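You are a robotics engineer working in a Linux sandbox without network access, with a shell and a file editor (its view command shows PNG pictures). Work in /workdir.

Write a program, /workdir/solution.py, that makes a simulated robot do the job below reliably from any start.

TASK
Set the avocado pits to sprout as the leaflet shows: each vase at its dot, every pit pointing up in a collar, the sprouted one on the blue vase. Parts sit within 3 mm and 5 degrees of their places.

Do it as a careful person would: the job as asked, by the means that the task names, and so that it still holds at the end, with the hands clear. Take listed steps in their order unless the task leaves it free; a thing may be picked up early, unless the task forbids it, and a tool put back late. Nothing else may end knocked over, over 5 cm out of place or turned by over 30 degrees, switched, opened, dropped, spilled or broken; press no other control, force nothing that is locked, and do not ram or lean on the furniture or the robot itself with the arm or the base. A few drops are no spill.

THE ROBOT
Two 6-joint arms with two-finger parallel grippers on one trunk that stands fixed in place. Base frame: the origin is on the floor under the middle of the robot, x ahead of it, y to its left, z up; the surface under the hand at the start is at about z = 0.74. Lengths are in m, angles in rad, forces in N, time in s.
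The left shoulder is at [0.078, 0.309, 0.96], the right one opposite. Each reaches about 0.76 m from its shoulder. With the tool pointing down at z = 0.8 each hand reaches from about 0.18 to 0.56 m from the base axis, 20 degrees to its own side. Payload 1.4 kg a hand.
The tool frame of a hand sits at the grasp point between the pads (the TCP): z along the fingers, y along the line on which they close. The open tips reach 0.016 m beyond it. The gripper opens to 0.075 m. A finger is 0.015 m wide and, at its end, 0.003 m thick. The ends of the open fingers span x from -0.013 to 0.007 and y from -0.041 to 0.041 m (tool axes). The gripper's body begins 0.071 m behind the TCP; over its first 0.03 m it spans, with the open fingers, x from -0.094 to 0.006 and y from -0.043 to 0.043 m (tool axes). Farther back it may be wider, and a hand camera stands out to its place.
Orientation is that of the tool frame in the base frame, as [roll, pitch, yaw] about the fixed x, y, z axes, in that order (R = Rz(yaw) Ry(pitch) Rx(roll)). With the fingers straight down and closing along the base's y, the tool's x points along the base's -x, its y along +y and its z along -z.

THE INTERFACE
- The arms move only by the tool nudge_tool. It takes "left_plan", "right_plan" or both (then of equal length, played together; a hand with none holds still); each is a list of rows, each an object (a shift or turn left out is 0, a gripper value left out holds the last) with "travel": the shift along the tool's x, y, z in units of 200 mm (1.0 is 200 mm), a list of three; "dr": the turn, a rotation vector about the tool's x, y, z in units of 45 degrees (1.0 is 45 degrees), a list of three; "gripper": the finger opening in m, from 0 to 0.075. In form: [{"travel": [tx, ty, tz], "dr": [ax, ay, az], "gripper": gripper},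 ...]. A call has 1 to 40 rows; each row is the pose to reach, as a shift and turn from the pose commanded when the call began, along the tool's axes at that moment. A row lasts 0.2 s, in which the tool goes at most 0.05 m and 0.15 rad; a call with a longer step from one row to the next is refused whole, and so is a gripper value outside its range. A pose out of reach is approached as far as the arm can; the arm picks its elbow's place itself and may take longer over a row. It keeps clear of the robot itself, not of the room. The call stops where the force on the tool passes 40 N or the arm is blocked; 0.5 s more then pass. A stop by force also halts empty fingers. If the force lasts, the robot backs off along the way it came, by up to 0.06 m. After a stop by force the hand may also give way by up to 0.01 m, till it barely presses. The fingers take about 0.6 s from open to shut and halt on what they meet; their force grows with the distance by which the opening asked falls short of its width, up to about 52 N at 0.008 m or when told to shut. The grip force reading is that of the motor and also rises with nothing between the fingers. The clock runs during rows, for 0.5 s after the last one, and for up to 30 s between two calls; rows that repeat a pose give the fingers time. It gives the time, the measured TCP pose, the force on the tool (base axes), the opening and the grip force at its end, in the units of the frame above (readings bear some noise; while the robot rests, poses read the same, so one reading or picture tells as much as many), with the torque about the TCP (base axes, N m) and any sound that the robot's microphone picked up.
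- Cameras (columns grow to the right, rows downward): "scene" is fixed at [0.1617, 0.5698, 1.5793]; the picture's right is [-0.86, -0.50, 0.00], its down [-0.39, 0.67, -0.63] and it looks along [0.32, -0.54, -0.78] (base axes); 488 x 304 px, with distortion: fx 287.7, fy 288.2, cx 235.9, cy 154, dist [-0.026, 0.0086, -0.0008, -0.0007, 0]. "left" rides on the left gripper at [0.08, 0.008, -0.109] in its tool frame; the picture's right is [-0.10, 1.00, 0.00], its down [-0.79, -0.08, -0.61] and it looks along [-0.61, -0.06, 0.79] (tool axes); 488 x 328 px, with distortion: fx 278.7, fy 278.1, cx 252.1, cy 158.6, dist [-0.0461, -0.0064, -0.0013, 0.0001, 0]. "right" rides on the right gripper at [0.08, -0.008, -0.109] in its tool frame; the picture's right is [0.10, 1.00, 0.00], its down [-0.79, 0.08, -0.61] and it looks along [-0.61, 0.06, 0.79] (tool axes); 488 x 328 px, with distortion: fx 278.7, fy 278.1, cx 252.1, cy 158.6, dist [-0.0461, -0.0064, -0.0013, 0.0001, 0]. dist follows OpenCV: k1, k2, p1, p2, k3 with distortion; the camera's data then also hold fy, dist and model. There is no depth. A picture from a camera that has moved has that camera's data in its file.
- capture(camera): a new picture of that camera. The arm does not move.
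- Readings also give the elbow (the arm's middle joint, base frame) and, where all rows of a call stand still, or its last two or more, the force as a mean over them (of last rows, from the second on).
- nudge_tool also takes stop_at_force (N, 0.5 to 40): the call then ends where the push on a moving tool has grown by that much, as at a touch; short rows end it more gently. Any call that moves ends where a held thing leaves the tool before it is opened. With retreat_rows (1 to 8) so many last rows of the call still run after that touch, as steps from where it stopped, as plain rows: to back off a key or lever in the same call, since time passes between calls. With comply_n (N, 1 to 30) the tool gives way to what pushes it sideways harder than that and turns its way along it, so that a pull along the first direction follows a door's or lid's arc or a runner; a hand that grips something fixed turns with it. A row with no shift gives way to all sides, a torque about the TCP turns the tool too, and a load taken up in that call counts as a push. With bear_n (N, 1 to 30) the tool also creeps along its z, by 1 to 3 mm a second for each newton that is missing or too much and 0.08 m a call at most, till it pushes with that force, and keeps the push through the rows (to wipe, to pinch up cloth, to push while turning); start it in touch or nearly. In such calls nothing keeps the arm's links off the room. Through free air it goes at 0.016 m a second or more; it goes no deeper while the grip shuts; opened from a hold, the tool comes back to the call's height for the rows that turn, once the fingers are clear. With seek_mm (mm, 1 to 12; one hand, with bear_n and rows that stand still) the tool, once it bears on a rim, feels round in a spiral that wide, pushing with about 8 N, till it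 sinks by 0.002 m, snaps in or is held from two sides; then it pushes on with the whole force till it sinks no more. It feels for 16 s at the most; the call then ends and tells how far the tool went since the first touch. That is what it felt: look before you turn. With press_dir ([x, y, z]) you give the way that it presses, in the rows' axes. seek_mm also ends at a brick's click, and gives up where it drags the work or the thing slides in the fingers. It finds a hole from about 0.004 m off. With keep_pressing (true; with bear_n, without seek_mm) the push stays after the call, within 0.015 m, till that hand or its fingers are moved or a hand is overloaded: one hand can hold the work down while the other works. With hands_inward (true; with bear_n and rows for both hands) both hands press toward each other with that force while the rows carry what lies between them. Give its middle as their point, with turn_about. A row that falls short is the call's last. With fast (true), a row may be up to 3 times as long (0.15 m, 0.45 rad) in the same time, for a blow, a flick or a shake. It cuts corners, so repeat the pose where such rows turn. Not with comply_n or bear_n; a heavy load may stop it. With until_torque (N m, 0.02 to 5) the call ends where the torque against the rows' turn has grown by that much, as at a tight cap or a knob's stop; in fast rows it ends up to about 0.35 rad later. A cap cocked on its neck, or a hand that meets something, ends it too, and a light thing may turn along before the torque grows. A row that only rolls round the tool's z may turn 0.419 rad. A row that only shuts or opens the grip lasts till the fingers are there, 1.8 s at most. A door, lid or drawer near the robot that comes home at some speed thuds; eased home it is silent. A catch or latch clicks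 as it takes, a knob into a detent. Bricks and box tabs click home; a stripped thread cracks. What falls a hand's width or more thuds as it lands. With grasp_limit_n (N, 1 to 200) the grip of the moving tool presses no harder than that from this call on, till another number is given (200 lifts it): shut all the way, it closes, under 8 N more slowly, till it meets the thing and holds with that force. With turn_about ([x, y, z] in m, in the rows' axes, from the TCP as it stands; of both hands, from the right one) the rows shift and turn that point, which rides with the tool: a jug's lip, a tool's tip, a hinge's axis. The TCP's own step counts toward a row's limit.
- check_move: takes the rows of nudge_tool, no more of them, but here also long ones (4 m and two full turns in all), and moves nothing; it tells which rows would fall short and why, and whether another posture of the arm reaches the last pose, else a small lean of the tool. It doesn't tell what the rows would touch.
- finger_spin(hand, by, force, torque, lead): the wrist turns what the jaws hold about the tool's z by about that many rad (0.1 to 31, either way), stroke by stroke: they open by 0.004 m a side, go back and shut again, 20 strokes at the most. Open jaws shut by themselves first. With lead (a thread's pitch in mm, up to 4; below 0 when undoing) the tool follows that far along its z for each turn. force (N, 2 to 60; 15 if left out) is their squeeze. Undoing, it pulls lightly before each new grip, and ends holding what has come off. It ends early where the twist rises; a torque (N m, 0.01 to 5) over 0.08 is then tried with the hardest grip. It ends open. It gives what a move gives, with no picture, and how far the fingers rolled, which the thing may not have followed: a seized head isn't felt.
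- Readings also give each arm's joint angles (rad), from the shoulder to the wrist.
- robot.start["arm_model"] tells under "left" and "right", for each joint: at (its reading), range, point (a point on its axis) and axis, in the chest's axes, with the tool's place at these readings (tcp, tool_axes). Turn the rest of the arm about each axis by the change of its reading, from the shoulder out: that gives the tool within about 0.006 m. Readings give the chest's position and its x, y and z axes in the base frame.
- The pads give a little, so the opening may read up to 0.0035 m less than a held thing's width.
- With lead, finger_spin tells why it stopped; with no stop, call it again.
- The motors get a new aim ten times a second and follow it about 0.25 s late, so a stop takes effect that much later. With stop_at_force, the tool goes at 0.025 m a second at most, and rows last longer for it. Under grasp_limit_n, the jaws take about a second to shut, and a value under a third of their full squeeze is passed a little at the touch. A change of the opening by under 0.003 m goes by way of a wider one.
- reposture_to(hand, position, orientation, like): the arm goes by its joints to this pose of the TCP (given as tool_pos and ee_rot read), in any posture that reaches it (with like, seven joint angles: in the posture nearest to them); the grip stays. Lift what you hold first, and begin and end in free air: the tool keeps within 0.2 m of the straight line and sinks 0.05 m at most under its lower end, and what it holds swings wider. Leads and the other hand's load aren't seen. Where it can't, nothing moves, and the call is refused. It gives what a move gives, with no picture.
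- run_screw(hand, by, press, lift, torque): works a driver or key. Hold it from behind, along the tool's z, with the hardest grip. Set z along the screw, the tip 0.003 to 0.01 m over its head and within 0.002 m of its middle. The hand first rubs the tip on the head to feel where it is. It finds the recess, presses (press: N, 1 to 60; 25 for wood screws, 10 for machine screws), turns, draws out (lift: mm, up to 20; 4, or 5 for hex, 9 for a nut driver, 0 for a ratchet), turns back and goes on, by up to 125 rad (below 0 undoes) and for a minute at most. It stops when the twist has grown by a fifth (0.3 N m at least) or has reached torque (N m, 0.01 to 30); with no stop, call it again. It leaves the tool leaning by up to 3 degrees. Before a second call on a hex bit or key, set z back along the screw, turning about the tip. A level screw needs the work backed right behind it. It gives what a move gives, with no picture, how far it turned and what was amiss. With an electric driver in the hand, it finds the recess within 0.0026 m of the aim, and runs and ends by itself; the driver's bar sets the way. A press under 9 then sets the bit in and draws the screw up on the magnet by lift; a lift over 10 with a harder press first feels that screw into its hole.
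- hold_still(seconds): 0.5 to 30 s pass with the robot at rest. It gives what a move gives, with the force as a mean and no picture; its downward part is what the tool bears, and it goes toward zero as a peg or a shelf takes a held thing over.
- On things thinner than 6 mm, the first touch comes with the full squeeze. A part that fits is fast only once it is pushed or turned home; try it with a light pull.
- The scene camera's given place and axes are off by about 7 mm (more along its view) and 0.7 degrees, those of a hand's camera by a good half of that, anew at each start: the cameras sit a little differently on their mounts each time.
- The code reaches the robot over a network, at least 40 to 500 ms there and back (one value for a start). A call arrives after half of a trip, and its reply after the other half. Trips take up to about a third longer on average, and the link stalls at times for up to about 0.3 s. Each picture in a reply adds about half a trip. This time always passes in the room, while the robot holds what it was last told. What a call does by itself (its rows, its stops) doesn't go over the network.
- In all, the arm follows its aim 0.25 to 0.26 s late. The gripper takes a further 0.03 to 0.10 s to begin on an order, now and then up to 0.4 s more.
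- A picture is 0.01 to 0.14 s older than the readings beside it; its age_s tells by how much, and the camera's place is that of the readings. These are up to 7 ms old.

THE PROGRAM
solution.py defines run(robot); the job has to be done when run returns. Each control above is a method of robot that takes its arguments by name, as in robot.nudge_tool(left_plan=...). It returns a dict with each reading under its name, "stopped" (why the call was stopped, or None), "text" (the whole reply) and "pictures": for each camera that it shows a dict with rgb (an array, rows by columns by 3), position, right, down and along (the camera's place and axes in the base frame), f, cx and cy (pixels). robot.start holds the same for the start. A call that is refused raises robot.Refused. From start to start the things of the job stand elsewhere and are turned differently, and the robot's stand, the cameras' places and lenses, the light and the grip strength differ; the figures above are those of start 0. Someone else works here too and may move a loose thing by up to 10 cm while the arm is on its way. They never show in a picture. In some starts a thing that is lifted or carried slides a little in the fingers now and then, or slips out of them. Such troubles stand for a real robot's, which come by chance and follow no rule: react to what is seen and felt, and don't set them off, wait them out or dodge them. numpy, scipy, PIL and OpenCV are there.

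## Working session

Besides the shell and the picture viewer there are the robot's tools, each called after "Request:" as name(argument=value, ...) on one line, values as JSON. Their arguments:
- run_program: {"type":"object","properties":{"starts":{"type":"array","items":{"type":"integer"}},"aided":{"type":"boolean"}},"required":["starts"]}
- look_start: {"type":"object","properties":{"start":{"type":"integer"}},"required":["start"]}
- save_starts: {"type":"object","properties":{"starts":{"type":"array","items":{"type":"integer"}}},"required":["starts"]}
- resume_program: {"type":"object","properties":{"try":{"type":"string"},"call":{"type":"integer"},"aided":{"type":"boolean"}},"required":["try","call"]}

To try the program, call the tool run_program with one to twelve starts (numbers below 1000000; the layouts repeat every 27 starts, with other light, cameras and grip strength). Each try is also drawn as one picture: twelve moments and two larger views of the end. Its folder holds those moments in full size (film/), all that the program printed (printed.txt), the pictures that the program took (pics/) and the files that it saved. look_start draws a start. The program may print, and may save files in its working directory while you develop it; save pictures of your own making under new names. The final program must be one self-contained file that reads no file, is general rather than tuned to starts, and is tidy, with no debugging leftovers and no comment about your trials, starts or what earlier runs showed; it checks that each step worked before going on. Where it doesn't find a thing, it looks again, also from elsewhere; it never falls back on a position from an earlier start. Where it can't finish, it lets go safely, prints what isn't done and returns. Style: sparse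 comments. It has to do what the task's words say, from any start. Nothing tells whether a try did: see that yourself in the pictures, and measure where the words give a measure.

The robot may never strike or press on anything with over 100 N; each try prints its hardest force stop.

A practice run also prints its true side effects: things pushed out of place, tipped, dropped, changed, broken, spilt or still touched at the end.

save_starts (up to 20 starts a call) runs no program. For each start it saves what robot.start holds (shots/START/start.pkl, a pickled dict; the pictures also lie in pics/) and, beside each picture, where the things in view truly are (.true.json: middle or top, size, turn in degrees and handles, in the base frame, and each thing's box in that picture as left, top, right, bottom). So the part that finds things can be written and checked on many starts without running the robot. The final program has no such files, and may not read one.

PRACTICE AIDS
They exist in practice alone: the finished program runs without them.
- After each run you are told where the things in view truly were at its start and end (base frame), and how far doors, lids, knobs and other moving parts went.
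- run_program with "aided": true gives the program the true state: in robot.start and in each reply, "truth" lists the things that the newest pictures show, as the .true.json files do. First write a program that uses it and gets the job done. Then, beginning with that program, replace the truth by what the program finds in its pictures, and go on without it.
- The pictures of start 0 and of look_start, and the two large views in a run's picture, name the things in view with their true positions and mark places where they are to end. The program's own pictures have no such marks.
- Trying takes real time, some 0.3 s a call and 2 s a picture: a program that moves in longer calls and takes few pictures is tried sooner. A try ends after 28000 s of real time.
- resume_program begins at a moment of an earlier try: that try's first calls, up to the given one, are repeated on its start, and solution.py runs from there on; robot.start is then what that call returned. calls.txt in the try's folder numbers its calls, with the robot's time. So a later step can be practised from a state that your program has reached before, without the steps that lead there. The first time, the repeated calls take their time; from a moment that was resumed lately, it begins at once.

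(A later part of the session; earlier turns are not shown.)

```bash
cd /workdir; cat src/find.py src/plan.py
```

```text
from scipy.ndimage import maximum_filter
from calib import *
from parts import *


def ground_grid(x, y, step, z):
    X, Y = np.meshgrid(np.arange(*x, step), np.arange(*y, step), indexing='ij')
    return np.stack([X, Y, np.full_like(X, z)], -1)


def best_places(field, grid, stencil, yaws, count):
    """Where and at which yaw a stencil, a function of its own x and y, matches a top-down map best."""
    step = grid[1, 0, 0] - grid[0, 0, 0]
    u = np.arange(-round(0.4 / step), round(0.4 / step) + 1) * step
    U = np.stack([*np.meshgrid(u, u, indexing='ij'), np.zeros((len(u), len(u)))], -1)
    scores = np.array([cv2.filter2D(field.astype(np.float32), -1, stencil(*np.moveaxis(U @ rz(yaw), 2, 0)[:2])
                                    .astype(np.float32), borderType=cv2.BORDER_CONSTANT) for yaw in yaws])
    peaks = np.argwhere(scores == maximum_filter(scores, 9))
    peaks = peaks[np.argsort(-scores[tuple(peaks.T)])[:count]]
    return [np.array([*grid[i, j, :2], yaws[k]]) for k, i, j in peaks]


def rectangle_stencil(size, band):
    def stencil(x, y):
        out = np.maximum(np.abs(x) - size[0] / 2, np.abs(y) - size[1] / 2)
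        return 1.0 * ((out < 0) & (out > -band)) - 1.0 * ((out >= 0) & (out < band))
    return stencil


def top_down(views, grid, name):
    """For each point how much the views show it in a colour, from -1 to 1; 0 where none shows it."""
    seen = [view.shows(grid) for view in views]
    values = [(2 * view.sample(view.colour(name), view.project(grid)) - 1) * mask for view, mask in zip(views, seen)]
    return np.sum(values, 0) / np.maximum(np.sum(seen, 0), 1)


def board_places(views, count):
    grid = ground_grid((0.15, 0.95), (-0.65, 0.75), 0.005, BOARD_Z)
    yaws = np.radians(np.arange(70, 111, 2))
    return best_places(top_down(views, grid, 'slate'), grid, rectangle_stencil(BOARD_SIZE, 0.04), yaws, count)


def block_places(views, count):
    def stencil(x, y):
        hole = np.hypot(x - SOCKET_PITCH * np.clip(np.round(x / SOCKET_PITCH), -1, 1), y) < SOCKET_RADIUS
        return np.where(hole, -0.3, rectangle_stencil(BLOCK_SIZE, 0.02)(x, y))

    grid = ground_grid((0.25, 0.9), (-0.5, 0.6), 0.004, BLOCK_Z)
    field = top_down(views, grid, 'stone') + 0.6
    return best_places(field * (field != 0.6), grid, stencil, np.radians(np.arange(40, 141, 2.5)), count)


def slate_colour(views, board):
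    P = apply(board.T, ground_grid((-0.29, 0.29), (-0.11, 0.11), 0.01, BOARD_SIZE[2] / 2).reshape(-1, 3))
    rgb = np.vstack([view.sample(view.rgb, view.project(P))[view.shows(P)] for view in views])
    dull = rgb[(np.log((rgb[:, 0] + 3) / (rgb[:, 2] + 3)) < 0.45) & (rgb[:, 1] < 150)]
    return np.median(dull, 0) if len(dull) else views[0].slate


def find_leaflet(views, board, others):
    fits = []
    for across in (-0.08, -0.04, 0.0, 0.04, 0.08, 0.12):
        for back in (0.185, 0.21):
            x, y, _ = apply(board.T, [across, -back, 0])
            guess = Leaflet.at([x, y, np.arctan2(board.T[1, 0], board.T[0, 0])])
            fits.append(fit_solid(guess, views, [0.003, 0.003, 0.05, 0.008, 0.015, 0.001], others))
    return max(fits, key=lambda fit: fit.support)


def best_views(body, views, others, count):
    """The views that show a body largest and from the most different sides."""
    worth = {view: body.showing(view, others)[0] ** 2 / np.linalg.norm(view.C[:3, 3] - body.centre) for view in views}
    chosen = []
    while len(chosen) < count and worth and max(worth.values()) > 0.3:
        chosen.append(max(worth, key=worth.get))
        del worth[chosen[-1]]
        for view in worth:
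            worth[view] *= ramp(angle(view.C[:3, 3] - body.centre, chosen[-1].C[:3, 3] - body.centre), -0.5, 0.5)
    return chosen


def judge(fit, views, others):
    """Adds to a body's fit its merit, which takes edges and colour together."""
    share, fill = np.array([fit.solid.showing(view, others) for view in views]).T
    fit.fill = float(share @ fill / max(share.sum(), 0.3))
    fit.merit = fit.support * float(ramp(fit.fill, 0.0, 0.4))
    return fit


def resting(shape, axis, xy, ground):
    """The shape with its middle over xy and its lowest point on the ground."""
    R = upright(np.asarray(axis, float))
    foot = np.append(xy, 0) - R[:, 2] * shape.height / 2
    return Body(shape, pose(R, [foot[0], foot[1], ground - (shape.skin @ R[2]).min()]))


def colour_peaks(shape, views, grid, leaflet, count):
    """The places on a grid of ground points where the views agree on the shape's colour."""
    votes = []
    for height in {0.02, max(0.02, shape.height / 2)}:
        P = grid + height * UP
        seen = [view.shows(P, 4) & ~leaflet.crossed(view.C[:3, 3], P) for view in views]
        hits = [view.sample(cv2.GaussianBlur(view.colour(shape.tint), (0, 0), 3), view.project(P)) * mask
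                for view, mask in zip(views, seen)]
        votes.append(cv2.GaussianBlur(np.sum(hits, 0) / (np.sum(seen, 0) + 0.7), (0, 0), 2))
    vote = np.max(votes, 0)
    peaks = np.argwhere((vote == maximum_filter(vote, 11)) & (vote > 0.12))
    return [grid[i, j] for i, j in peaks[np.argsort(-vote[tuple(peaks.T)])[:count]]]


def attitudes(shape):
    tilts = {'vase': [(90, 12), (50, 8)], 'collar': [(28, 6), (55, 8), (180, 1), (155, 5)], 'pit': [(95, 8), (45, 5)]}
    return [rz(2 * np.pi * k / n) @ ry(np.radians(tilt)) @ UP for tilt, n in tilts[shape.kind] for k in range(n)]


def identify(shape, place, views, others):
    """The best fit of a shape near a point on the ground, in any attitude."""
    def attempt(body, chosen, sd):
        return judge(fit_solid(body, chosen, sd, others), chosen, others)

    def polish(fit):
        chosen = best_views(fit.solid, views, others, 4)
        return attempt(fit.solid, chosen, [0.08] * 3 + [0.002] * 3) if chosen else fit

    guess = resting(shape, UP, place[:2], place[2] + 0.005 * (shape.kind == 'pit'))
    chosen = best_views(guess, views, others, 3)
    if not chosen:
        return None
    best = polish(attempt(guess, chosen, [0.04] * 3 + [0.007, 0.007, 0.004]))
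    if best.merit < SURE[shape.kind]:
        fits = [attempt(resting(shape, axis, place[:2], place[2]), chosen, [0.18] * 3 + [0.008, 0.008, 0.004])
                for axis in attitudes(shape)]
        best = max([best, *map(polish, sorted(fits, key=lambda fit: -fit.merit)[:3])], key=lambda fit: fit.merit)
    return best


SURE = {'vase': 0.6, 'collar': 0.62, 'pit': 0.8}


def leafiness(body, views):
    """How green the place is where a sprouted pit has its leaves."""
    P = apply(body.T, np.mgrid[-12:13:2, -12:13:2, 72:87:2].reshape(3, -1).T / 1000)
    scores = []
    for view in views:
        seen = view.shows(P)
        if seen.mean() > 0.8:
            scores.append(np.percentile(view.sample(view.colour('green'), view.project(P[seen])), 95))
    return float(np.mean(scores)) if scores else 0.0
from find import *

JOINT_MARGIN = np.array([0.1, 0.1, 0.38, 0.1, 0.1, 0.1])
TRAVEL_ROOM = 0.015


def lattice(xs, ys, zs):
    return np.stack(np.meshgrid(xs, ys, zs), -1).reshape(-1, 3)


def finger_points():
    P = []
    for z in (0.016, 0.01, 0.003, -0.005, -0.013, -0.022, -0.033, -0.044, -0.055):
        back, thick = np.interp(z, FINGER_Z, FINGER_BACK), np.interp(z, FINGER_Z, FINGER_THICK)
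        P.append(lattice(np.linspace(back, FINGER_FRONT, int((FINGER_FRONT - back) / 0.02) + 2), [0, thick], [z]))
    return np.vstack(P)


FINGER = finger_points()
PALM = np.vstack([lattice(np.linspace(-0.105, 0.006, 8), np.linspace(-0.05, 0.05, 7), [-0.055]),
                  lattice([-0.105, 0.006], np.linspace(-0.05, 0.05, 6), [-0.072, -0.09]),
                  lattice(np.linspace(-0.085, -0.015, 4), [-0.05, 0.05], [-0.072, -0.09])])
BULK = np.array([(-0.044, 0, -0.1, 0.033), (-0.044, 0, -0.13, 0.033), (-0.044, 0, -0.166, 0.04), (0, 0, -0.118, 0.012),
                 (0.02, 0, -0.118, 0.012), (0.04, 0, -0.118, 0.012), (0.06, 0.004, -0.118, 0.012), (0.085, 0.008, -0.118, 0.016)])


def clearance(hand, q, T, width, solids, held=None):
    """How far the arm, in each of a stack of postures with their tool poses, stays from the solids (0.06 at most)."""
    finger = FINGER + [0, width / 2, 0]
    fine = np.vstack([finger, finger * [1, -1, 1], PALM] + ([apply(held.T, held.shape.skin)] if held else []))
    points = np.vstack([fine, BULK[:, :3] * [1, SIDE[hand], 1]])
    joints = chain(hand, q)[0]
    links = joints[:, 3:4] + np.array([0, 0.25, 0.5])[:, None] * (joints[:, 2:3] - joints[:, 3:4])
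    P = np.concatenate([points @ T[:, :3, :3].transpose(0, 2, 1) + T[:, None, :3, 3], links], 1)
    radius = np.concatenate([np.zeros(len(fine)), BULK[:, 3], [0.04, 0.035, 0.035]])
    room = np.minimum(P[..., 2] - radius - TABLE_Z, 0.06)
    low, high = P.min(1) - 0.1, P.max(1) + 0.1
    for solid in solids:
        reach = np.abs(solid.T[:3, :3]) @ solid.size / 2 if isinstance(solid, Box) else solid.bound
        rows = np.flatnonzero(np.all((solid.centre + reach > low) & (solid.centre - reach < high), 1))
        i, j = np.nonzero(np.all(np.abs(P[rows] - solid.centre) < (reach + 0.06) + radius[:, None], 2))
        room[rows[i], j] = np.minimum(room[rows[i], j], solid.distance(P[rows[i], j]) - radius[j])
    return room


def reachable(hand, T, share=1.0):
    q, room = postures(hand, T)
    return q, np.all(room > share * JOINT_MARGIN, -1)


def strain(q):
    """How awkward postures are: near a joint's end, stretched out, or with the wrist turned far."""
    room = np.minimum(q - Q_LOW, Q_HIGH - q) - JOINT_MARGIN
    return np.sum(ramp(room, 0.3, 0.0) ** 2, -1) + 0.25 * q[..., 4] ** 2 + 0.15 * q[..., 5] ** 2


def way_is_free(hand, q, width, solids, held, room):
    return clearance(hand, q, fk(hand, q), width, solids, held).min() > room


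def route(hand, start, goal, width, solids, held=None):
    """Tool poses to pass on a free way to the goal, the low and short ways first; None if there is none."""
    def lifted(T):
        stack = shifted(T, np.array([0, 0.03, 0.06, 0.1, 0.15, 0.22])[:, None] * UP)
        q, ok = reachable(hand, stack, 0.5)
        return [q[0], *q[1:][ok[1:]]]

    def length(way):
        return np.linalg.norm(np.diff(fk(hand, way)[:, :3, 3], axis=0), axis=1).sum() + 0.05 * np.abs(np.diff(way, axis=0)).sum()

    ups, downs = lifted(start), lifted(goal)
    ends = np.array([ups[0], downs[0]])
    room = min(TRAVEL_ROOM, clearance(hand, ends, fk(hand, ends), width, solids, held).min() - 0.001)
    ways = [np.array([ups[0], up, down, downs[0]]) for up in ups for down in downs]
    for detours in range(2):
        for way in sorted(ways, key=length):
            q = np.vstack([np.linspace(a, b, int(length(np.array([a, b])) / 0.012) + 2) for a, b in zip(way[:-1], way[1:])])
            if way_is_free(hand, q[::4], width, solids, held, room) and way_is_free(hand, q, width, solids, held, room):
                return [fk(hand, b) for a, b in zip(way[:-1], way[1:]) if np.abs(b - a).max() > 1e-6]
        high = pose(tool_axes(RNG.uniform(-0.8, 0.8, 150), RNG.uniform(0, 1, 150)),
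                    RNG.uniform([0.28, -0.3, 0.92], [0.55, 0.4, 1.12], (150, 3)))
        q, ok = reachable(hand, high)
        ways = [np.array([ups[0], ups[RNG.integers(len(ups))], via, downs[RNG.integers(len(downs))], downs[0]]) for via in q[ok]]
    return None


def vantage(hand, target, wish, width, solids, screens=()):
    """A free tool pose from which the hand's camera sees a point, near the wished azimuth, elevation, distance, roll."""
    spread = np.linspace(0, 1.5, 500)[:, None] * RNG.standard_normal((500, 4))
    azimuth, elevation, distance, roll = (np.asarray(wish) + spread * [0.5, 0.3, 0.05, 0.5]).T
    sight = rz(azimuth) @ ry(elevation) @ [1.0, 0, 0]
    R = rot(sight * roll[:, None]) @ tool_axes(azimuth, np.pi / 2 - elevation - 0.42)
    eye = target - sight * distance[:, None]
    T = pose(R, eye - R @ nominal_mount(hand)[:3, 3])
    q, ok = reachable(hand, T)
    ok &= (distance > 0.15) & (elevation > 0.1)
    ok[ok] = clearance(hand, q[ok], T[ok], width, solids).min(1) > 0.025
    around = target + 0.02 * np.vstack([np.eye(3), -np.eye(3)[:2]])
    for k in np.argsort(np.sum(spread ** 2, 1) + 0.3 * strain(q)):
        if ok[k] and in_sight(around, eye[k], screens).all():
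            return T[k]
    return None


class Grip:
    """How a kind of part is held: at which heights over its foot (the best first), by which point of the pads, how hard."""

    def __init__(self, heights, pad, opening, release, force):
        self.heights, self.pad, self.opening, self.release, self.force = heights, np.array(pad), opening, release, force


def grip_for(shape):
    if shape.kind == 'vase':
        return Grip([shape.height - 0.032, 0.016], [0.001, 0, 0.004], 0.07, 0.06, 35)
    if shape.kind == 'collar':
        return Grip([0.021], [0.003, 0, 0.009], 0.072, 0.066, 20)
    return Grip([0.0195], [0.005, 0, 0.013], 0.056, 0.046, 15)


LEANS = np.radians(np.arange(-150, 151, 5.0))
HEADINGS = np.radians(np.arange(0, 360, 10.0))
LIFT = 0.045


def grasp_costs(hand, T, width, solids):
    """What speaks against each of a stack of tool poses at a part; infinite where it is out of reach or too tight."""
    q, ok = reachable(hand, T)
    ok &= (T[:, 2, 2] < -0.15) & (np.abs(T[:, 2, 1]) < 0.8) & reachable(hand, shifted(T, LIFT * UP), 0.6)[1]
    k, costs = np.flatnonzero(ok), np.full(len(T), np.inf)
    if len(k):
        room = clearance(hand, q[k], T[k], width, solids)
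        tips, rest = room[:, :2 * len(FINGER)].min(1), room[:, 2 * len(FINGER):].min(1)
        cost = strain(q[k]) + 2 * ramp(tips, 0.006, 0.002) + 3 * ramp(rest, 0.022, 0.006) ** 2 + 3 * T[k, 2, 1] ** 2
        costs[k] = np.where((tips > 0.002) & (rest > 0.006), cost, np.inf)
    return costs


def holds(body, solids, placing):
    """The best way for each hand to hold a body at each height and lean, as {(hand, height, lean): (cost, tool pose)}."""
    grip, found = grip_for(body.shape), {}
    heading, lean = np.meshgrid(HEADINGS, LEANS)
    for rank, height in enumerate(grip.heights):
        T = body.T @ pose(tool_axes(heading, lean), height * UP) @ pose(np.eye(3), -grip.pad)
        for hand in HANDS:
            costs = grasp_costs(hand, T.reshape(-1, 4, 4), grip.release if placing else grip.opening, [body, *solids])
            costs = costs.reshape(lean.shape) + 1.5 * placing * (lean - 0.7) ** 2 + rank * (1 + 3 * (body.tilt < 0.5))
            found.update({(hand, height, i): (costs[i, j], T[i, j]) for i, j in enumerate(costs.argmin(1))
                          if costs[i, j] < np.inf})
    return found


def set_down(hand, held, goal, solids):
    """The cost and the pose of the best way to put a held body at a goal."""
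    T = goal.T @ pose(rz(np.radians(np.arange(0, 360, 3.0))), np.zeros(3)) @ inv(held.T)
    costs = grasp_costs(hand, T, grip_for(held.shape).release, solids)
    return costs.min(), T[costs.argmin()]


def aligned(held, goal, like):
    """The tool pose nearest to another that puts a held body at a goal."""
    M = goal.T[:3, :3].T @ like[:3, :3] @ held.T[:3, :3]
    return goal.T @ pose(rz(np.arctan2(M[1, 0] - M[0, 1], M[0, 0] + M[1, 1])), np.zeros(3)) @ inv(held.T)


def stand_off(hand, T, width, solids):
    """A pose to look from, with a free straight way from there to T."""
    tightest = min(clearance(hand, postures(hand, T[None])[0], T[None], width, solids).min(), 0.005) - 0.001
    for back, up in [(0.06, 0.015), (0.045, 0.03), (0.03, 0.045), (0.015, 0.06), (0.0, 0.075), (0.0, LIFT)]:
        away = shifted(T, up * UP - back * T[:3, 2])
        way = between(T, away, 12)
        q, ok = reachable(hand, way, 0.5)
        if ok.all() and clearance(hand, q, way, width, solids).min() > tightest:
            break
    return away


class Carry:
    """One pick and place: the height at which the part is held, the tool's pose at the pick, and where the part lands."""

    def __init__(self, hand, height, pick, landing, cost):
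        self.hand, self.height, self.pick, self.landing, self.cost = hand, height, pick, landing, cost


def best_carry(here, there, landing):
    keys = [key for key in here if key in there]
    if not keys:
        return None
    key = min(keys, key=lambda key: here[key][0] + there[key][0])
    return Carry(*key[:2], here[key][1], landing, here[key][0] + there[key][0])


def plan_carry(body, goal, solids, stopovers):
    """The first carry of the cheapest chain that takes a body to its goal, by way of stopovers if need be."""
    here, there = holds(body, solids, False), holds(goal, solids, True)
    direct = best_carry(here, there, goal)
    if (direct and direct.cost < 5) or not here or not there:
        return direct
    stops = [(stop, holds(stop, solids, False)) for stop in stopovers()]
    onward = [getattr(best_carry(options, there, goal), 'cost', np.inf) for _, options in stops]
    once = [(options, cost) for (_, options), cost in zip(stops, onward) if cost < np.inf]
    best, lowest = direct, direct.cost if direct else np.inf
    for (stop, options), rest in zip(stops, onward):
        first = best_carry(here, options, stop)
        if first:
            twice = [cost + 4 + getattr(best_carry(options, last, None), 'cost', np.inf) for last, cost in once]
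            total = first.cost + 4 + min([rest, *twice])
            if total < lowest:
                best, lowest = first, total
    return best


def plan_removal(body, solids, stopovers):
    here = holds(body, solids, False)
    carries = [best_carry(here, holds(stop, solids, False), stop) for stop in stopovers] if here else []
    return min(filter(None, carries), key=lambda carry: carry.cost, default=None)
```

```bash
cd /workdir; cat src/scene.py src/watch.py
```

```text
from plan import *

VASES = ('orange', 'green', 'blue')
# How high a part's foot sits over the foot of what carries it.
ON_STAND, COLLAR_SINK, PIT_IN_COLLAR = 0.0065, 0.0100, 0.011
TRUNK = [Box(pose(np.eye(3), centre), size) for centre, size in [
    ([0, 0, 0.43], [0.345, 0.54, 0.865]), ([-0.1, 0, 0.6], [0.22, 0.8, 1.2]),
    ([0.06, 0.3, 0.5], [0.15, 0.15, 1.02]), ([0.06, -0.3, 0.5], [0.15, 0.15, 1.02])]]


class Part:
    """body is None while the part's place is unknown; a part is sound once it has been seen to sit well at its seat."""

    def __init__(self, name):
        self.name, self.shape = name, SHAPES[name]
        self.body, self.last_place, self.merit, self.sound = None, None, 0.0, False

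    def lose(self):
        self.last_place = self.body.centre if self.body else self.last_place
        self.body, self.sound = None, False


class Scene:
    """What is known of the table: the fixtures, and each part's body where it was last seen."""

    def __init__(self, board):
        self.board, self.block, self.leaflet, self.stands = board, None, None, []
        self.parts = [Part(name) for name in (*VASES, 'collar', 'collar', 'collar', 'pit', 'pit', 'sprout')]
        self.order = 1

    def things(self, *without):
        bodies = [part.body for part in self.parts if part not in without]
        return [thing for thing in (self.board, self.block, self.leaflet, *self.stands, *bodies)
                if thing and thing not in without]

    def zone(self, low, high):
        """A box by its bounds from the board's middle: to the left, toward the robot, and over the table."""
        low, high = np.array(low), np.array(high)
        return Box(self.board.T @ pose(np.eye(3), (low + high) / 2 - BOARD_SIZE[2] / 2 * UP), high - low)

    def obstacles(self, *without):
        """The things, and the surroundings that are not surveyed and so are given a wide berth."""
        beyond = [self.zone((0.56, -0.6, 0), (1.2, 0.3, 0.08)), self.zone((0.7, -0.6, 0), (1.2, 0.3, 0.3)),
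                  self.zone((-0.9, -0.6, 0), (-0.57, 0.4, 0.8)), *TRUNK]
        if self.leaflet is None:
            beyond += [self.zone((-0.6, -0.6, 0), (0.6, -0.17, 0.28)), self.zone((-0.6, -0.2, 0), (0.6, 0.27, 0.13))]
        return self.things(*without) + beyond

    def surroundings(self, *without):
        """The obstacles at a grasp. The fingertips may come closer to a seated collar than to anything else."""
        snug = [part.body for part in self.parts if part.sound and part.name == 'collar']
        return [solid.moved(pose(np.eye(3), -0.003 * UP)) if solid in snug else solid for solid in self.obstacles(*without)]

    def unknown(self):
        """The space that a lost part may be in."""
        return self.zone((-0.6, -0.3, 0), (0.6, 0.3, 0.12))

    def ground(self, P):
        """The points of the table, board or block straight under some points."""
        P = np.array(P, float)
        P[..., 2] = TABLE_Z
        for slab, top in ((self.board, BOARD_Z), (self.block, BLOCK_Z)):
            P[..., 2] = np.where(np.all(np.abs(slab.local(P)[..., :2]) < slab.size[:2] / 2, -1), top, P[..., 2])
        return P

    def levelled(self, body):
        """The body stood truly upright on what seems to carry it, or None if it does not seem to stand so."""
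        if body.tilt > (0.17 if body.shape.kind == 'vase' else 0.1):
            return None
        if body.shape.kind == 'pit':
            levels = [BOARD_Z + ON_STAND]
        else:
            levels = [*self.ground(body.foot + 0.012 * circle(6)[0])[:, 2], BLOCK_Z - SOCKET_DEPTH]
        z = min(levels, key=lambda level: abs(level - body.foot[2]))
        return Body(body.shape, pose(np.eye(3), [*body.centre[:2], z])) if abs(z - body.foot[2]) < 0.006 else None

    def search_grid(self):
        return self.ground(apply(self.board.T, ground_grid((-0.57, 0.53), (-0.34, 0.36), 0.005, 0)))

    def least_seen(self, views, tried):
        """The point most worth a look for the lost parts."""
        P = self.search_grid()[::6, ::6].reshape(-1, 3) + 0.015 * UP
        P = P[np.min([solid.distance(P) for solid in self.things() + TRUNK], 0) > 0.01]
        P = P[~self.leaflet.crossed(np.array([0.2, self.leaflet.centre[1], 1.2]), P)]
        places = [part.last_place for part in self.lost() if part.last_place is not None]
        worth = 0.05 + sum(np.exp(-np.sum((P - place)[:, :2] ** 2, 1) / 0.12 ** 2) for place in places) * np.ones(len(P))
        for view in views:
            eye = view.C[:3, 3]
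            worth[view.shows(P, 20) & (np.linalg.norm(P - eye, axis=1) < 0.55) & in_sight(P, eye, self.things())] *= 0.3
        for place in tried:
            worth[np.linalg.norm(P - place, axis=1) < 0.07] *= 0.3
        return P[np.argmax(np.exp(-np.sum((P[:, None] - P) ** 2, 2) / 0.06 ** 2) @ worth)]

    def stopovers(self, part, clear_of=None):
        """Poses at free, flat spots where a part may be put down to be taken anew."""
        shape = part.shape
        P = self.ground(apply(self.board.T, ground_grid((-0.45, 0.46), (-0.08, 0.23), 0.02, 0)).reshape(-1, 3))
        ring = self.ground(P[:, None] + (shape.height / 2 + 0.015) * circle(12)[0])
        flat = np.all(ring[..., 2] == P[:, None, 2], 1) & (P[:, 2] < BLOCK_Z)
        room = np.min([thing.distance(P + 0.025 * UP) for thing in self.things(part, self.board)], 0)
        reach = np.min([np.linalg.norm((P - arm_base(hand))[:, :2], axis=1) for hand in HANDS], 0)
        worth = np.minimum(room, 0.13) - 0.5 * np.abs(reach - 0.38) - 0.1 * np.linalg.norm(P - part.body.centre, axis=1)
        free, spots = flat & (room > shape.height / 2 + 0.025), []
        if clear_of is not None:
            free &= np.linalg.norm(P - clear_of, axis=1) > 0.12
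        while len(spots) < 3 and free.any():
            spots.append(P[np.argmax(np.where(free, worth, -np.inf))])
            free &= np.linalg.norm(P - spots[-1], axis=1) > 0.09
        axes = [rz(a) @ ry(np.pi / 2) @ UP for a in HEADINGS[::3]]
        axes = {'vase': [UP, *axes], 'collar': [UP], 'pit': axes * int(part.body.tilt > 0.7)}[shape.kind]
        stands = [Body(shape, shifted(stand.T, ON_STAND * UP)) for stand in self.stands if shape.kind == 'pit']
        return ([body for body in stands if not self.clashes(body, part)] +
                [resting(shape, axis, spot[:2], spot[2]) for spot in spots for axis in axes])

    def clashes(self, body, *without):
        P = apply(body.T, body.shape.skin)
        return P[:, 2].min() < TABLE_Z - 0.005 or any(thing.distance(P).min() < -0.006 for thing in self.things(*without))

    def lost(self):
        return [part for part in self.parts if part.body is None]

    def find_parts(self, views, ghosts=()):
        """Looks in some views for every lost part, passing over the places of known look-alikes."""
        grid = self.search_grid()
        for name in (*VASES, 'collar', 'pit'):
            lost = [part for part in self.lost() if part.shape.tint == name]
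            if not lost:
                continue
            found = []
            for place in colour_peaks(SHAPES[name], views, grid, self.leaflet, 8):
                others = self.things() + [fit.solid for fit in found if fit.merit > SURE[SHAPES[name].kind]]
                if min(thing.distance(place + 0.022 * UP) for thing in others) < 0.008:
                    continue
                fit = identify(SHAPES[name], place, views, others)
                print('   ?', name, place, fit and (round(fit.support, 2), round(fit.fill, 2), round(np.degrees(fit.solid.tilt)), self.clashes(fit.solid)))  #dbg
                if fit and fit.merit > LIKELY[fit.solid.shape.kind] and not self.clashes(fit.solid):
                    if all(np.linalg.norm(fit.solid.centre - ghost) > 0.03 for ghost in ghosts):
                        found.append(fit)
                if sum(fit.merit > SURE[fit.solid.shape.kind] for fit in found) >= len(lost):
                    break
            for fit in sorted(found, key=lambda fit: -fit.merit):
                leafy = name == 'pit' and leafiness(fit.solid, views) > 0.25
                if name == 'pit': print('   leaf', leafiness(fit.solid, views))  #dbg
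                part = next((part for part in lost if part.body is None and (part.name == 'sprout') == leafy), None)
                if part and not self.clashes(fit.solid):
                    part.body, part.merit = Body(part.shape, (self.levelled(fit.solid) or fit.solid).T), fit.merit

    def note_stands(self):
        for part in self.parts:
            body = part.body
            if body and body.shape.kind == 'pit' and body.tilt < 0.3 and abs(body.foot[2] - BOARD_Z - ON_STAND) < 0.005:
                spot = np.append(body.foot[:2], BOARD_Z)
                if all(np.linalg.norm(stand.foot - spot) > 0.03 for stand in self.stands):
                    self.stands.append(Body(STAND, pose(np.eye(3), spot)))

    def dots(self, views, side):
        """How well the dots on a long face of the block show: +1 is the face toward the robot."""
        scores = []
        for k, name in zip((1, 0, -1), VASES):
            P = apply(self.block.T, lattice(side * k * SOCKET_PITCH + np.arange(-4, 5, 2) / 1000,
                                            [side * (BLOCK_SIZE[1] / 2 + 0.001)], np.arange(-4, 5, 2) / 1000))
            seen = [view.sample(view.colour(name), view.project(P)).mean() for view in views
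                    if unit(view.C[:3, 3] - P[12]) @ self.block.T[:3, 1] * side > 0.3 and view.shows(P).all() and
                    in_sight(P, view.C[:3, 3], self.things(self.block), 0.003).all()]
            scores.append(np.median(seen) if seen else np.nan)
        return np.array(scores)

    def seat(self, name, level, under=None):
        """Where the vase of that name (level 0), its collar (1) or its pit (2) belongs, given what is under it."""
        if level == 0:
            return pose(np.eye(3), (under or self.block).socket(self.order * (1 - VASES.index(name))))
        under = under or self.seated(name, level - 1).body
        return pose(np.eye(3), under.foot + under.axis * (under.shape.height - COLLAR_SINK if level == 1 else PIT_IN_COLLAR))

    def candidates(self, name, level):
        wanted = (name, 'collar', 'sprout' if name == 'blue' else 'pit')[level]
        return [part for part in self.parts if part.name == wanted]

    def seated(self, name, level):
        """The part that is at that seat, be it askew."""
        if level and not self.seated(name, level - 1):
            return None
        seat = self.seat(name, level)[:3, 3]
        return next((part for part in self.candidates(name, level) if part.body and
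                     np.linalg.norm(part.body.centre - seat - part.shape.height / 2 * UP) < 0.025), None)

    def next_carry(self, name, level):
        """The part to take next and its carry: toward that seat, or else out of the way of what belongs there."""
        there, goal = self.seated(name, level), Body(self.candidates(name, level)[0].shape, self.seat(name, level))
        parts = [there] if there else [part for part in self.candidates(name, level) if part.body and not part.sound]

        def toward_seat(*without):
            plans = [(part, plan_carry(part.body, goal, self.surroundings(part, *without), partial(self.stopovers, part)))
                     for part in parts if not self.clashes(goal, part, *without)]
            return min([plan for plan in plans if plan[1]], key=lambda plan: plan[1].cost, default=None)

        def nearness(other):
            return min(np.linalg.norm(other.body.centre - body.centre) for body in [goal, *[part.body for part in parts]])

        plan = toward_seat()
        if plan or not parts:
            return plan
        near = sorted([part for part in self.parts if part.body and not part.sound and part not in parts], key=nearness)[:3]
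        for group in [[other] for other in near] + [near]:
            for other in group if toward_seat(*group) else []:
                carry = plan_removal(other.body, self.surroundings(other), self.stopovers(other, clear_of=other.body.centre))
                if carry:
                    return other, carry
        return None

    def is_done(self, name, level):
        return getattr(self.seated(name, level), 'sound', False)


LIKELY = {'vase': 0.35, 'collar': 0.4, 'pit': 0.55}
from arm import *
from scene import *

PARK = {'left': pose(tool_axes(0.3, 0), [0.24, 0.45, 1.02]), 'right': pose(tool_axes(-0.1, 0), [0.25, -0.4, 1.02])}
NEARLY_SHUT = 0.004
# Where to look from the board's middle (left, toward the robot), then azimuth, elevation, distance and roll.
SURVEY = {
    'left': [(0.1, 0.14, -0.5, 1.2, 0.33, -0.6), (0.3, -0.05, -0.4, 0.6, 0.4, -0.3), (0.36, 0.03, 0.3, 0.95, 0.38, 0),
             (0.05, -0.03, 0, 0.45, 0.38, 0), (0, 0, -0.1, 0.85, 0.42, 0.6)],
    'right': [(-0.05, 0.14, 0.5, 1.2, 0.33, 0.6), (0.22, 0.05, 0.3, 0.65, 0.45, 0.3), (-0.05, -0.03, 0, 0.45, 0.38, 0),
              (-0.22, 0.03, -0.2, 0.8, 0.34, 0), (0, 0, 0.1, 0.85, 0.42, -0.6)],
}


class Trouble(Exception):
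    pass


class Watch:
    """Moves the arms about and keeps the scene up to date with their cameras."""

    def __init__(self, robot):
        self.robot, self.scene, self.busy = robot, None, None
        self.arms = {hand: Arm(robot, hand) for hand in HANDS}

    def obstacles(self, hand):
        other = 'right' if hand == 'left' else 'left'
        return self.scene.obstacles() + [Box(shifted(PARK[other], 0.16 * UP), [0.26, 0.18, 0.38]),
                                         Box(pose(np.eye(3), arm_base(other) + [0.02, 0, 0.14]), [0.16, 0.16, 0.4])]

    def use(self, hand):
        """Gives an arm, with the other one out of its way."""
        if self.busy not in (None, hand):
            self.go(self.arms[self.busy], PARK[self.busy])
        self.busy = hand
        return self.arms[hand]

    def go(self, arm, T, opening=None, held=None, wary=False):
        """Takes a free way to T; a wary one also keeps above wherever a lost part might be."""
        width, solids = max(arm.width, opening or 0), self.obstacles(arm.hand)
        if wary:
            self.rise(arm)
        way = route(arm.hand, arm.tool, T, width, solids + [self.scene.unknown()] * wary, held)
        if way is None or not arm.travel(way, opening):
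            raise Trouble('the %s arm found no free way' % arm.hand)

    def rise(self, arm):
        for height in np.arange(TABLE_Z + 0.17 - arm.tool[2, 3], 0.01, -0.02):
            way = between(arm.tool, shifted(arm.tool, height * UP), 8)
            q, room = postures(arm.hand, way)
            if room.min() > 0.05 and clearance(arm.hand, q, way, arm.width, self.obstacles(arm.hand)).min() > 0.002:
                return arm.move(way[-1], step=0.015)
        return False

    def look_at(self, hand, target, azimuth, *wish, width=OPEN, without=()):
        """A view of a point from about an azimuth to the arm's own direction; None where the hand cannot get one."""
        x, y, _ = target - arm_base(hand)
        wary = bool(self.scene.lost())
        solids = self.obstacles(hand) + [self.scene.unknown()] * wary
        T = vantage(hand, target, (np.arctan2(y, x) + azimuth, *wish), width, solids, self.scene.things(*without))
        if T is None:
            return None
        arm = self.use(hand)
        self.go(arm, T, width, wary=wary)
        return arm.look()

    def hands_for(self, target):
        return sorted(HANDS, key=lambda hand: np.linalg.norm(target - arm_base(hand)) - 0.1 * (hand == self.busy))

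    def look_near(self, target, *wish, **options):
        looks = (self.look_at(hand, target, *wish, **options) for hand in self.hands_for(target))
        return next((view for view in looks if view), None)

    def sweep(self, hand):
        looks = [self.look_at(hand, apply(self.scene.board.T, [left, near, 0.04]), *wish, width=NEARLY_SHUT,
                              without=[self.scene.block, *self.scene.parts]) for left, near, *wish in SURVEY[hand]]
        return [view for view in looks if view]

    def survey(self):
        """Finds the board, calibrates the arms on it and on the block, and finds everything else."""
        opened, views = [], []
        for hand, arm in self.arms.items():
            arm.travel([PARK[hand]], OPEN)
        for hand in ('right', 'left'):
            arm = self.arms[hand]
            arm.travel([pose(tool_axes(-0.25 * SIDE[hand], 0.35), [0.3, 0.03 + 0.17 * SIDE[hand], 1.08])])
            opened.append(arm.look())
            arm.grip(NEARLY_SHUT)
            views.append(arm.look())
            if hand == 'right':
                arm.travel([PARK[hand]])
        self.busy = 'left'
        self.scene = scene = Scene(self.calibrate(views, opened).board)
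        for hand in HANDS:
            views += self.sweep(hand)
        calibration = self.calibrate(views, opened)
        calibration.add_block(block_places(views, 1)[0])
        supports = calibration.learn(views)
        print('calibration', supports)  #dbg
        if np.median(supports) < 0.6:
            raise Trouble('the block was not found')
        self.adopt(calibration, views)
        scene.board, scene.block = calibration.board, calibration.block
        scene.leaflet = find_leaflet(views[::2], scene.board, scene.things()).solid
        self.search(views)
        scene.note_stands()
        dots = scene.dots(views, 1)
        print('dots', dots)  #dbg
        scene.order = 1 if np.nanmean(dots) > 0.12 else -1

    def calibrate(self, views, opened):
        for hand, arm in self.arms.items():
            arm.mount = find_mount(hand, [view for view in opened + views if view.hand == hand][:5])[0]
        for view in views:
            self.arms[view.hand].prepare(view)
        calibration = Calibration({hand: arm.mount for hand, arm in self.arms.items()}, board_places(views[:2], 1)[0])
        calibration.learn(views)
        self.adopt(calibration, views)
        return calibration

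    def adopt(self, calibration, views):
        for hand, arm in self.arms.items():
            own = [view for view in views if view.hand == hand]
            arm.errors, arm.slate = calibration.errors(hand), slate_colour(own, calibration.board)
            for view in own:
                view.balance(arm.slate)

    def search(self, views):
        """Looks for the lost parts: near where they last were, then wherever the views show least."""
        scene, ghosts, tried = self.scene, [], []
        for _ in range(12):
            lost = scene.lost()
            if views:
                scene.find_parts(views, ghosts)
            for part in lost:
                if part.body and part.merit < SURE[part.shape.kind] + 0.1 * (len(views) < 2):
                    ghosts += self.confirm(part, views)
            if not scene.lost():
                return
            tried.append(scene.least_seen(views, tried))
            print('   search', [part.name for part in scene.lost()], tried[-1])  #dbg
            view = self.look_near(tried[-1], RNG.uniform(-0.6, 0.6), 0.95, 0.36, 0, width=NEARLY_SHUT)
            views += [view] * bool(view)

    def confirm(self, part, views):
        """Takes a closer look at a doubtful find; gives its place in a list if it proves to be something else."""
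        body, scene = part.body, self.scene
        looks = [self.look_near(body.centre, azimuth, 0.9, 0.26, 0, width=NEARLY_SHUT, without=[part]) for azimuth in (-0.5, 0.5)]
        views += [view for view in looks if view]
        others = scene.things(part)
        chosen = best_views(body, views, others, 3) or views[-1:]
        fits = [judge(fit_solid(body, chosen, [0.1] * 3 + [0.006] * 3, others), chosen, others)]
        if fits[0].merit < SURE[part.shape.kind]:
            fits.append(identify(part.shape, scene.ground(body.centre), views, others) or fits[0])
        fit = max(fits, key=lambda fit: fit.merit)
        print('   confirm', part.name, body.centre, round(part.merit, 2), [(round(f.support, 2), round(f.fill, 2), round(np.degrees(f.solid.tilt))) for f in fits])  #dbg
        self.log('confirm', fit, chosen[:1])  #dbg
        if fit.support < 0.45 or fit.fill < 0.12 or scene.clashes(fit.solid, part):
            part.body = None
            return [body.centre]
        part.body = scene.levelled(fit.solid) or fit.solid
        return []

    def track(self, part, views, shift=0.004, level=True):
        """Measures a part anew near where it is thought to be; False if it is not there."""
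        others, body = self.scene.things(part), part.body
        fits = [judge(fit_solid(body, views, [0.08] * 3 + [shift] * 3, others), views, others)]
        rest = level and self.scene.levelled(fits[0].solid if fits[0].support > 0.45 else body)
        if rest:
            sd = [0.02 if body.shape.kind == 'pit' else 0.004] * 3 + [shift, shift, 0.001]
            fits.append(judge(fit_solid(rest, views, sd, others), views, others))
        fit = fits[-1] if fits[-1].support > fits[0].support - 0.12 else fits[0]
        print('    track', part.name, [(f.count, round(f.support, 2), round(f.fill, 2), round(float(np.degrees(f.solid.tilt)), 1)) for f in fits], (fit.solid.centre - body.centre) * 1e3)  #dbg
        self.log('track ' + part.name, fit, views)  #dbg
        if fit.support < (0.35 if fit.fill > 0.2 else 0.5):
            return False
        part.body = fit.solid
        return True
```

```bash
cd /workdir; cat src/job.py; cat t7.py t8.py util.py sheet.py
```

```text
from watch import *

STEPS = [(name, level) for level in range(3) for name in VASES]
# For each level: how far a part goes down into what carries it, and the tilt that passes.
ENTRY = (SOCKET_DEPTH, COLLAR_SINK, 0.012)
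GOOD_TILT = np.radians([8.0, 2.5, 3.0])


class Load:
    """A part in the fingers. body is its pose in the tool's frame; grasped is that pose as of the last slip."""

    def __init__(self, arm, part, body):
        self.arm, self.part, self.body, self.grasped = arm, part, body, body

    def measure(self, view, others=()):
        tool, turn = self.arm.tool, 0.025 if self.part.shape.kind == 'pit' else 0.006
        body, R = self.grasped.moved(tool), tool[:3, :3]
        fit = fit_solid(body, [view], [turn, 0.012, turn, 0.0006, 0.0004, 0.0006], others, R)
        fits = [fit]  #dbg
        for spread in (1, 3):
            slid = fit_solid(body, [view], [turn, 0.08 * spread, turn, 0.004 * spread, 0.0004, 0.004 * spread], others, R)
            fits.append(slid)  #dbg
            if slid.support > fit.support + 0.08:
                fit, self.grasped = slid, slid.solid.moved(inv(tool))
            if fit.support > 0.5:
                break
        print('    in hand', [(f.count, round(f.support, 2), np.round(f.x[:6] * [57, 57, 57, 1e3, 1e3, 1e3], 1).tolist()) for f in fits], self.arm.width)  #dbg
        self.job.log('in hand', fit, [view])  #dbg
        self.body = fit.solid.moved(inv(tool))


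class Job(Watch):
    load = None

    def obstacles(self, hand):
        return [solid for solid in super().obstacles(hand) if not self.load or solid is not self.load.part.body]

    def work(self):
        for step in STEPS:
            self.complete(step)

    def complete(self, step):
        for _ in range(8):
            try:
                if not self.scene.is_done(*step):
                    self.advance(step)
            except Trouble as trouble:
                print('  TROUBLE', trouble)  #dbg
                self.recover()
            if self.scene.is_done(*step):
                return
        raise Trouble('a part could not be seated')

    def advance(self, step):
        """Does one carry toward a step."""
        scene = self.scene
        if scene.lost():
            self.search([])
        plan = scene.next_carry(*step)
        if plan is None:
            raise Trouble('no way was found to take the part')
        part, carry = plan
        direct = np.allclose(carry.landing.T, scene.seat(*step))
        print('\n', step, part.name, carry.hand, 'cost %.1f' % carry.cost, 'lean %.0f' % np.degrees(angle(carry.pick[:3, 2], -UP)), 'direct' if direct else 'stopover', 't', self.robot.clock)  #dbg
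        if not self.pick(part, carry):
            return
        if direct and self.seat(step):
            self.check(part, step, self.release())
        else:
            self.put_down([] if direct else [carry.landing])

    def pick(self, part, carry):
        arm, grip = self.use(carry.hand), grip_for(part.shape)
        planned, hold = part.body, part.body.moved(inv(carry.pick))
        away = stand_off(arm.hand, carry.pick, grip.opening, self.scene.surroundings())
        self.go(arm, away, grip.opening)
        view = arm.look()
        if not self.track(part, [view], 0.006):
            part.lose()
            self.search([view])
            return False
        if np.linalg.norm(part.body.centre - planned.centre) > 0.008 or angle(part.body.axis, planned.axis) > 0.15:
            return False
        arrived = arm.move(shifted(aligned(hold, part.body, carry.pick), 0.003 * UP), stop_at_force=15)
        if arrived and self.track(part, [arm.look()], 0.002):
            arm.settle(aligned(hold, part.body, carry.pick), 0.0005, stop_at_force=15)
            print('    at', (arm.tool - aligned(hold, part.body, carry.pick))[:3, 3] * 1e3, arm.force)  #dbg
            held = part.body.moved(inv(arm.tool))
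            arm.grip(0, grasp_limit_n=grip.force)
            print('    shut', arm.width, (part.body.moved(inv(arm.tool)).foot - held.foot) * 1e3)  #dbg
            if abs(arm.width - 2 * part.shape.radius + 0.001) < 0.004:
                axis = held.axis if part.shape.kind == 'pit' else unit(held.axis * [1, 0, 1])
                middle = (held.foot + carry.height * held.axis) * [1, 0, 1]
                self.load = Load(arm, part, Body(part.shape, pose(upright(axis), middle - carry.height * axis)))
                self.load.job = self  #dbg
                if not arm.move(shifted(arm.tool, LIFT * UP)):
                    raise Trouble('the lift was stopped')
                self.look_at_load()
                return True
            arm.grip(grip.opening)
        arm.move(away)
        part.lose()
        return False

    def look_at_load(self):
        load = self.load
        if load.arm.width < 0.012:
            raise Trouble('the part slipped out')
        view = load.arm.look()
        load.measure(view, self.scene.things(load.part))
        return view

    def hover(self, goal, height):
        """Brings the load over a goal; gives the tool's pose at the goal, or None if there is none."""
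        load = self.load
        cost, T = set_down(load.arm.hand, load.body, goal, self.scene.surroundings(load.part))
        if cost == np.inf:
            return None
        self.go(load.arm, shifted(T, height * UP), held=load.body)
        return T

    def sight(self, step, T):
        """Measures the load and what is to carry it in one view; gives the tool's pose that brings them together."""
        scene, load, (name, level) = self.scene, self.load, step
        view = self.look_at_load()
        under = scene.seated(name, level - 1) if level else None
        solid, turn = under.body if level else scene.block, (0.003, 0.004, 0.02)[level]
        others = scene.things(under, solid, load.part, scene.board) + [load.body.moved(load.arm.tool)]
        fit = fit_solid(solid, [view], [turn, turn, 0.004, 0.0015, 0.0015, 0.001], others)
        print('    under', fit.count, round(fit.support, 2), fit.x[:6] * [57, 57, 57, 1e3, 1e3, 1e3])  #dbg
        self.log('under', fit, [view])  #dbg
        if fit.support < 0.35 and fit.count > 25:
            raise Trouble('the seat is not where it was')
        return aligned(load.body, Body(load.part.shape, scene.seat(name, level, fit.solid)), T)

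    def seat(self, step):
        """Takes the load down into its seat; False if it will not go."""
        arm, level = self.load.arm, step[1]
        T = self.hover(Body(self.load.part.shape, self.scene.seat(*step)), ENTRY[level] + 0.018)
        if T is None:
            return False
        ahead = unit(np.cross(T[:3, 1], UP))
        for offset in (0, 0, 0.0013, -0.0013, 0.0026, -0.0026):
            for height in (ENTRY[level] + 0.006, 0.004 if level else ENTRY[level] + 0.0025):
                T = shifted(self.sight(step, T), offset * ahead)
                arm.lower(shifted(T, height * UP), 0.006)
            T = shifted(self.sight(step, T), offset * ahead)
            left = arm.lower(T, 0.002 if level == 2 else 0.003)
            print('  down', (arm.tool - T)[:3, 3] * 1e3, (self.sight(step, T) - arm.tool)[:3, 3] * -1e3, self.true(self.load.part))  #dbg
            if left < 0.004:
                return True
            arm.move(shifted(T, (ENTRY[level] + 0.012) * UP))
        return False

    def put_down(self, landings):
        """Sets the load on the first of some landings, or else of the free spots, that the hand can reach."""
        load = self.load
        for landing in landings + self.scene.stopovers(load.part):
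            T = self.hover(landing, 0.025)
            if T is not None:
                self.look_at_load()
                load.arm.lower(shifted(aligned(load.body, landing, T), -0.002 * UP), 0.005)
                view = self.release()
                if not self.track(load.part, [view], 0.006):
                    load.part.lose()
                    self.search([view])
                return
        raise Trouble('there is no place to put the part down')

    def release(self):
        """Opens the fingers and draws back; gives a view from there."""
        arm, part = self.load.arm, self.load.part
        part.body, self.load = self.load.body.moved(arm.tool), None
        opening = grip_for(part.shape).release
        arm.grip(opening)
        arm.move(stand_off(arm.hand, arm.tool, opening, self.scene.surroundings()), stop_at_force=15)
        return arm.look()

    def check(self, part, step, view):
        scene, views, level = self.scene, [view], step[1]
        part.body = Body(part.shape, scene.seat(*step))
        if level == 2:
            looks = [self.look_near(part.body.centre, azimuth, 0.25, 0.2, 0, without=[part]) for azimuth in (-0.7, 0.7)]
            views += [view for view in looks if view]
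        if not self.track(part, views, 0.002, level == 0):
            part.lose()
            return self.search(views)
        part.sound = part.body.tilt < GOOD_TILT[level] and np.linalg.norm(part.body.foot - scene.seat(*step)[:3, 3]) < 0.005
        print('  check', part.sound, part.body.axis * 57.3, (part.body.foot - scene.seat(*step)[:3, 3]) * 1e3, self.true(part))  #dbg
        if part.sound and level == 0:
            part.body = Body(part.shape, scene.seat(*step))

    def recover(self):
        load = self.load
        if load and load.arm.grip(0) and load.arm.width > 0.012:
            return self.put_down([])
        if load:
            load.part.body = load.body.moved(load.arm.tool)
            load.part.lose()
        self.load = None
from t8 import *
def scene_of(d):
    sc=pickle.load(open(f'runs/{d}/scene.pkl','rb'))
    for p in sc.parts:
        p.shape=SHAPES[p.name]
        if p.body: p.body=Body(p.shape,p.body.T)
    return sc
def why(body,solids,placing=False):
  grip=grip_for(body.shape); heading,lean=np.meshgrid(HEADINGS,LEANS)
  for height in grip.heights:
    T=(body.T@pose(tool_axes(heading,lean),height*UP)@pose(np.eye(3),-grip.pad)).reshape(-1,4,4)
    for hand in HANDS:
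        q,ok=reachable(hand,T); ok2=ok&(T[:,2,2]<-.15)&(abs(T[:,2,1])<.8); ok3=ok2&reachable(hand,shifted(T,LIFT*UP),.6)[1]
        if ok.any(): print(height,hand,ok.sum(),ok2.sum(),ok3.sum())
        k=np.flatnonzero(ok3)
        if len(k):
            room=clearance(hand,q[k],T[k],grip.release if placing else grip.opening,[body,*solids]); tips,rest=room[:,:2*len(FINGER)].min(1),room[:,2*len(FINGER):].min(1)
            for j in np.argsort(-np.minimum(tips+.004,rest))[:3]: print('   ',np.degrees([heading.ravel()[k[j]],lean.ravel()[k[j]],angle(T[k[j],:3,2],-UP)]),'tips %.1f rest %.1f'%(tips[j]*1e3,rest[j]*1e3),room[j].argmin()-2*len(FINGER)-len(PALM),q[k[j]])
if __name__=='__main__':
    for s in (7,15,24,8):
        sc=build(s); p=sc.parts[2]; print(s,p.body.centre,p.body.axis,sc.board.centre); why(p.body,sc.surroundings(p))
from util import *
from job import *
import time
MOUTH={(0,'blue'):90,(6,'blue'):90,(7,'blue'):90,(8,'blue'):90,(3,'orange'):90,(19,'orange'):90,(3,'blue'):0,(15,'blue'):0,(24,'blue'):0,(26,'blue'):0,(20,'green'):180,(25,'green'):180,(16,'blue'):0}
def build(s):
    T=truth(s); get=lambda w:[t for t in T if w in t['name']]
    b=(get('board') or [dict(centre=np.array(get('sprouted')[0]['centre'])-[.081,-.21,0],yaw=-90)])[0]; sc=Scene(Board.at([*b['centre'][:2],np.radians(b['yaw']%180)]))
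    k=get('block')[0]; sc.block=Block.at([*k['centre'][:2],np.radians(k['yaw']%180)]); sc.order=1 if k['yaw']<0 else -1
    x,y,_=apply(sc.board.T,[.0,-.18,0]); sc.leaflet=Leaflet.at([x,y,np.pi/2])
    pools={n:get(w) for n,w in dict(orange='orange',green='green',blue='blue',collar='collar',pit='plain',sprout='sprouted').items()}
    for p in sc.parts:
        t=pools[p.name].pop(); ax=rz(np.radians(MOUTH.get((s,p.name),180)))@ry(np.radians(t['tilt']*(t['tilt']>2)))@UP
        p.body=Body(p.shape,pose(upright(ax),np.array(t['centre'])-ax*(.0425 if p.name=='sprout' else p.shape.height/2)))
    sc.note_stands(); return sc
def displace(sc,p,rng):
    for _ in range(100):
        a=rng.uniform(0,6.28); d=rng.uniform(.04,.1); c=p.body.centre+d*np.array([np.cos(a),np.sin(a),0]); g=sc.ground(c)
        if g[2]>BOARD_Z or sc.ground(c+.03*circle(8)[0])[:,2].ptp()>0 if hasattr(np.ndarray,'ptp') and 0 else (g[2]>BOARD_Z or np.ptp(sc.ground(c+.024*circle(8)[0])[:,2])>0): continue
        b=resting(p.shape,p.body.axis if p.shape.kind=='vase' else UP,c[:2],g[2]); P=apply(b.T,b.shape.skin)
        if min(t.distance(P).min() for t in sc.things(p,sc.board))>.005: p.body=b; return
def simulate(s,rng=None):
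    sc=build(s); out=[]; w=Watch.__new__(Watch); w.scene=sc
    if rng:
        for p in sc.parts[:6]:
            if rng.random()<.4: displace(sc,p,rng)
    for step in STEPS:
        for n in range(6):
            plan=sc.next_carry(*step)
            if not plan: return out+['FAIL%s'%(step,),str([p.body.centre for p in sc.candidates(*step)])],sc
            p,c=plan; direct=np.allclose(c.landing.T,sc.seat(*step)); held=p.body.moved(inv(c.pick)); g=grip_for(p.shape)
            away=stand_off(c.hand,c.pick,g.opening,sc.surroundings()); r1=route(c.hand,PARK[c.hand],away,g.opening,w.obstacles(c.hand))
            p.body=None; cost,T=set_down(c.hand,held,c.landing,sc.surroundings()); r2=route(c.hand,shifted(c.pick,LIFT*UP),shifted(T,.03*UP),.05,w.obstacles(c.hand),held)
            p.body=c.landing; p.sound=direct
            if not direct or c.cost>4 or not r1 or not r2 or cost==np.inf: out.append('%s%d:%s%s%s %.1f%s'%(step[0][0],step[1],p.name[0],c.hand[0].upper(),'' if direct else '>%d'%np.degrees(c.landing.tilt),c.cost,'' if r1 and r2 and cost<np.inf else ' NOROUTE%d%d'%(bool(r1),bool(r2))))
            if direct: break
        else: return out+['LOOP'],sc
    return out,sc
if __name__=='__main__':
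    seed=int(sys.argv[1])
    for s in (map(int,sys.argv[2:]) if sys.argv[2:] else range(27)):
        t=time.time(); print(s,' | '.join(simulate(s,np.random.default_rng(seed*100+s) if seed else None)[0]),'%.0fs'%(time.time()-t),flush=True)
import pickle, numpy as np, cv2, json
def load(s): return pickle.load(open(f'/workdir/shots/{s}/start.pkl','rb'))
def truth(s):
    out=[]
    for c in ['scene','left','right']:
        for t in json.load(open(f'/workdir/shots/{s}/pics/000_{c}.true.json'))['things']:
            if not any(o['name']==t['name'] and o.get('centre')==t.get('centre') for o in out): out.append(t)
    return out
def save(n,im,k=1):
    if k!=1: im=cv2.resize(im,None,fx=k,fy=k,interpolation=cv2.INTER_CUBIC)
    cv2.imwrite('/workdir/v/'+n+'.png',im[...,::-1])
import sys; sys.path.insert(0,'/workdir/src')
np.set_printoptions(precision=2,suppress=True,linewidth=200)
def draw(fit_or_edges,view,k=2,im=None):
    if im is None: im=cv2.resize(np.clip(255*(view.rgb/255)**.7,0,255).astype(np.uint8),None,fx=k,fy=k,interpolation=cv2.INTER_CUBIC)
    edges=getattr(fit_or_edges,'edges',fit_or_edges); ag=getattr(fit_or_edges,'agree',None); n=0
    if not isinstance(edges,list): return im
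    for e in edges:
        for u in e.uv:
            if e.view is view: cv2.circle(im,(int((u[0]+.5)*k),int((u[1]+.5)*k)),1,(0,255,0) if ag is not None and ag[n]>.5 else (255,0,255),-1)
            n+=1
    return im
def grid(ims,c):
    ims=list(ims); ims+= [ims[0]*0]*(-len(ims)%c); return np.vstack([np.hstack(ims[i:i+c]) for i in range(0,len(ims),c)])
def log(d): return pickle.load(open(f'/workdir/runs/{d}/log.pkl','rb'))
SURV=[0,3,8,16,19,20,24,13,6,21]
import sys,glob,cv2,numpy as np
d=sys.argv[1]; ids=[int(a) for a in sys.argv[2:]]
fs=[f'runs/{d}/fit{i:03d}.jpg' for i in ids]
ims=[cv2.imread(f) for f in fs]
c=2 if len(ims)<=4 else 3
if c==3: ims=[cv2.resize(i,None,fx=.67,fy=.67,interpolation=cv2.INTER_AREA) for i in ims]
ims+=[ims[0]*0]*(-len(ims)%c)
cv2.imwrite('v/sheet.png',np.vstack([np.hstack(ims[i:i+c]) for i in range(0,len(ims),c)]))
```

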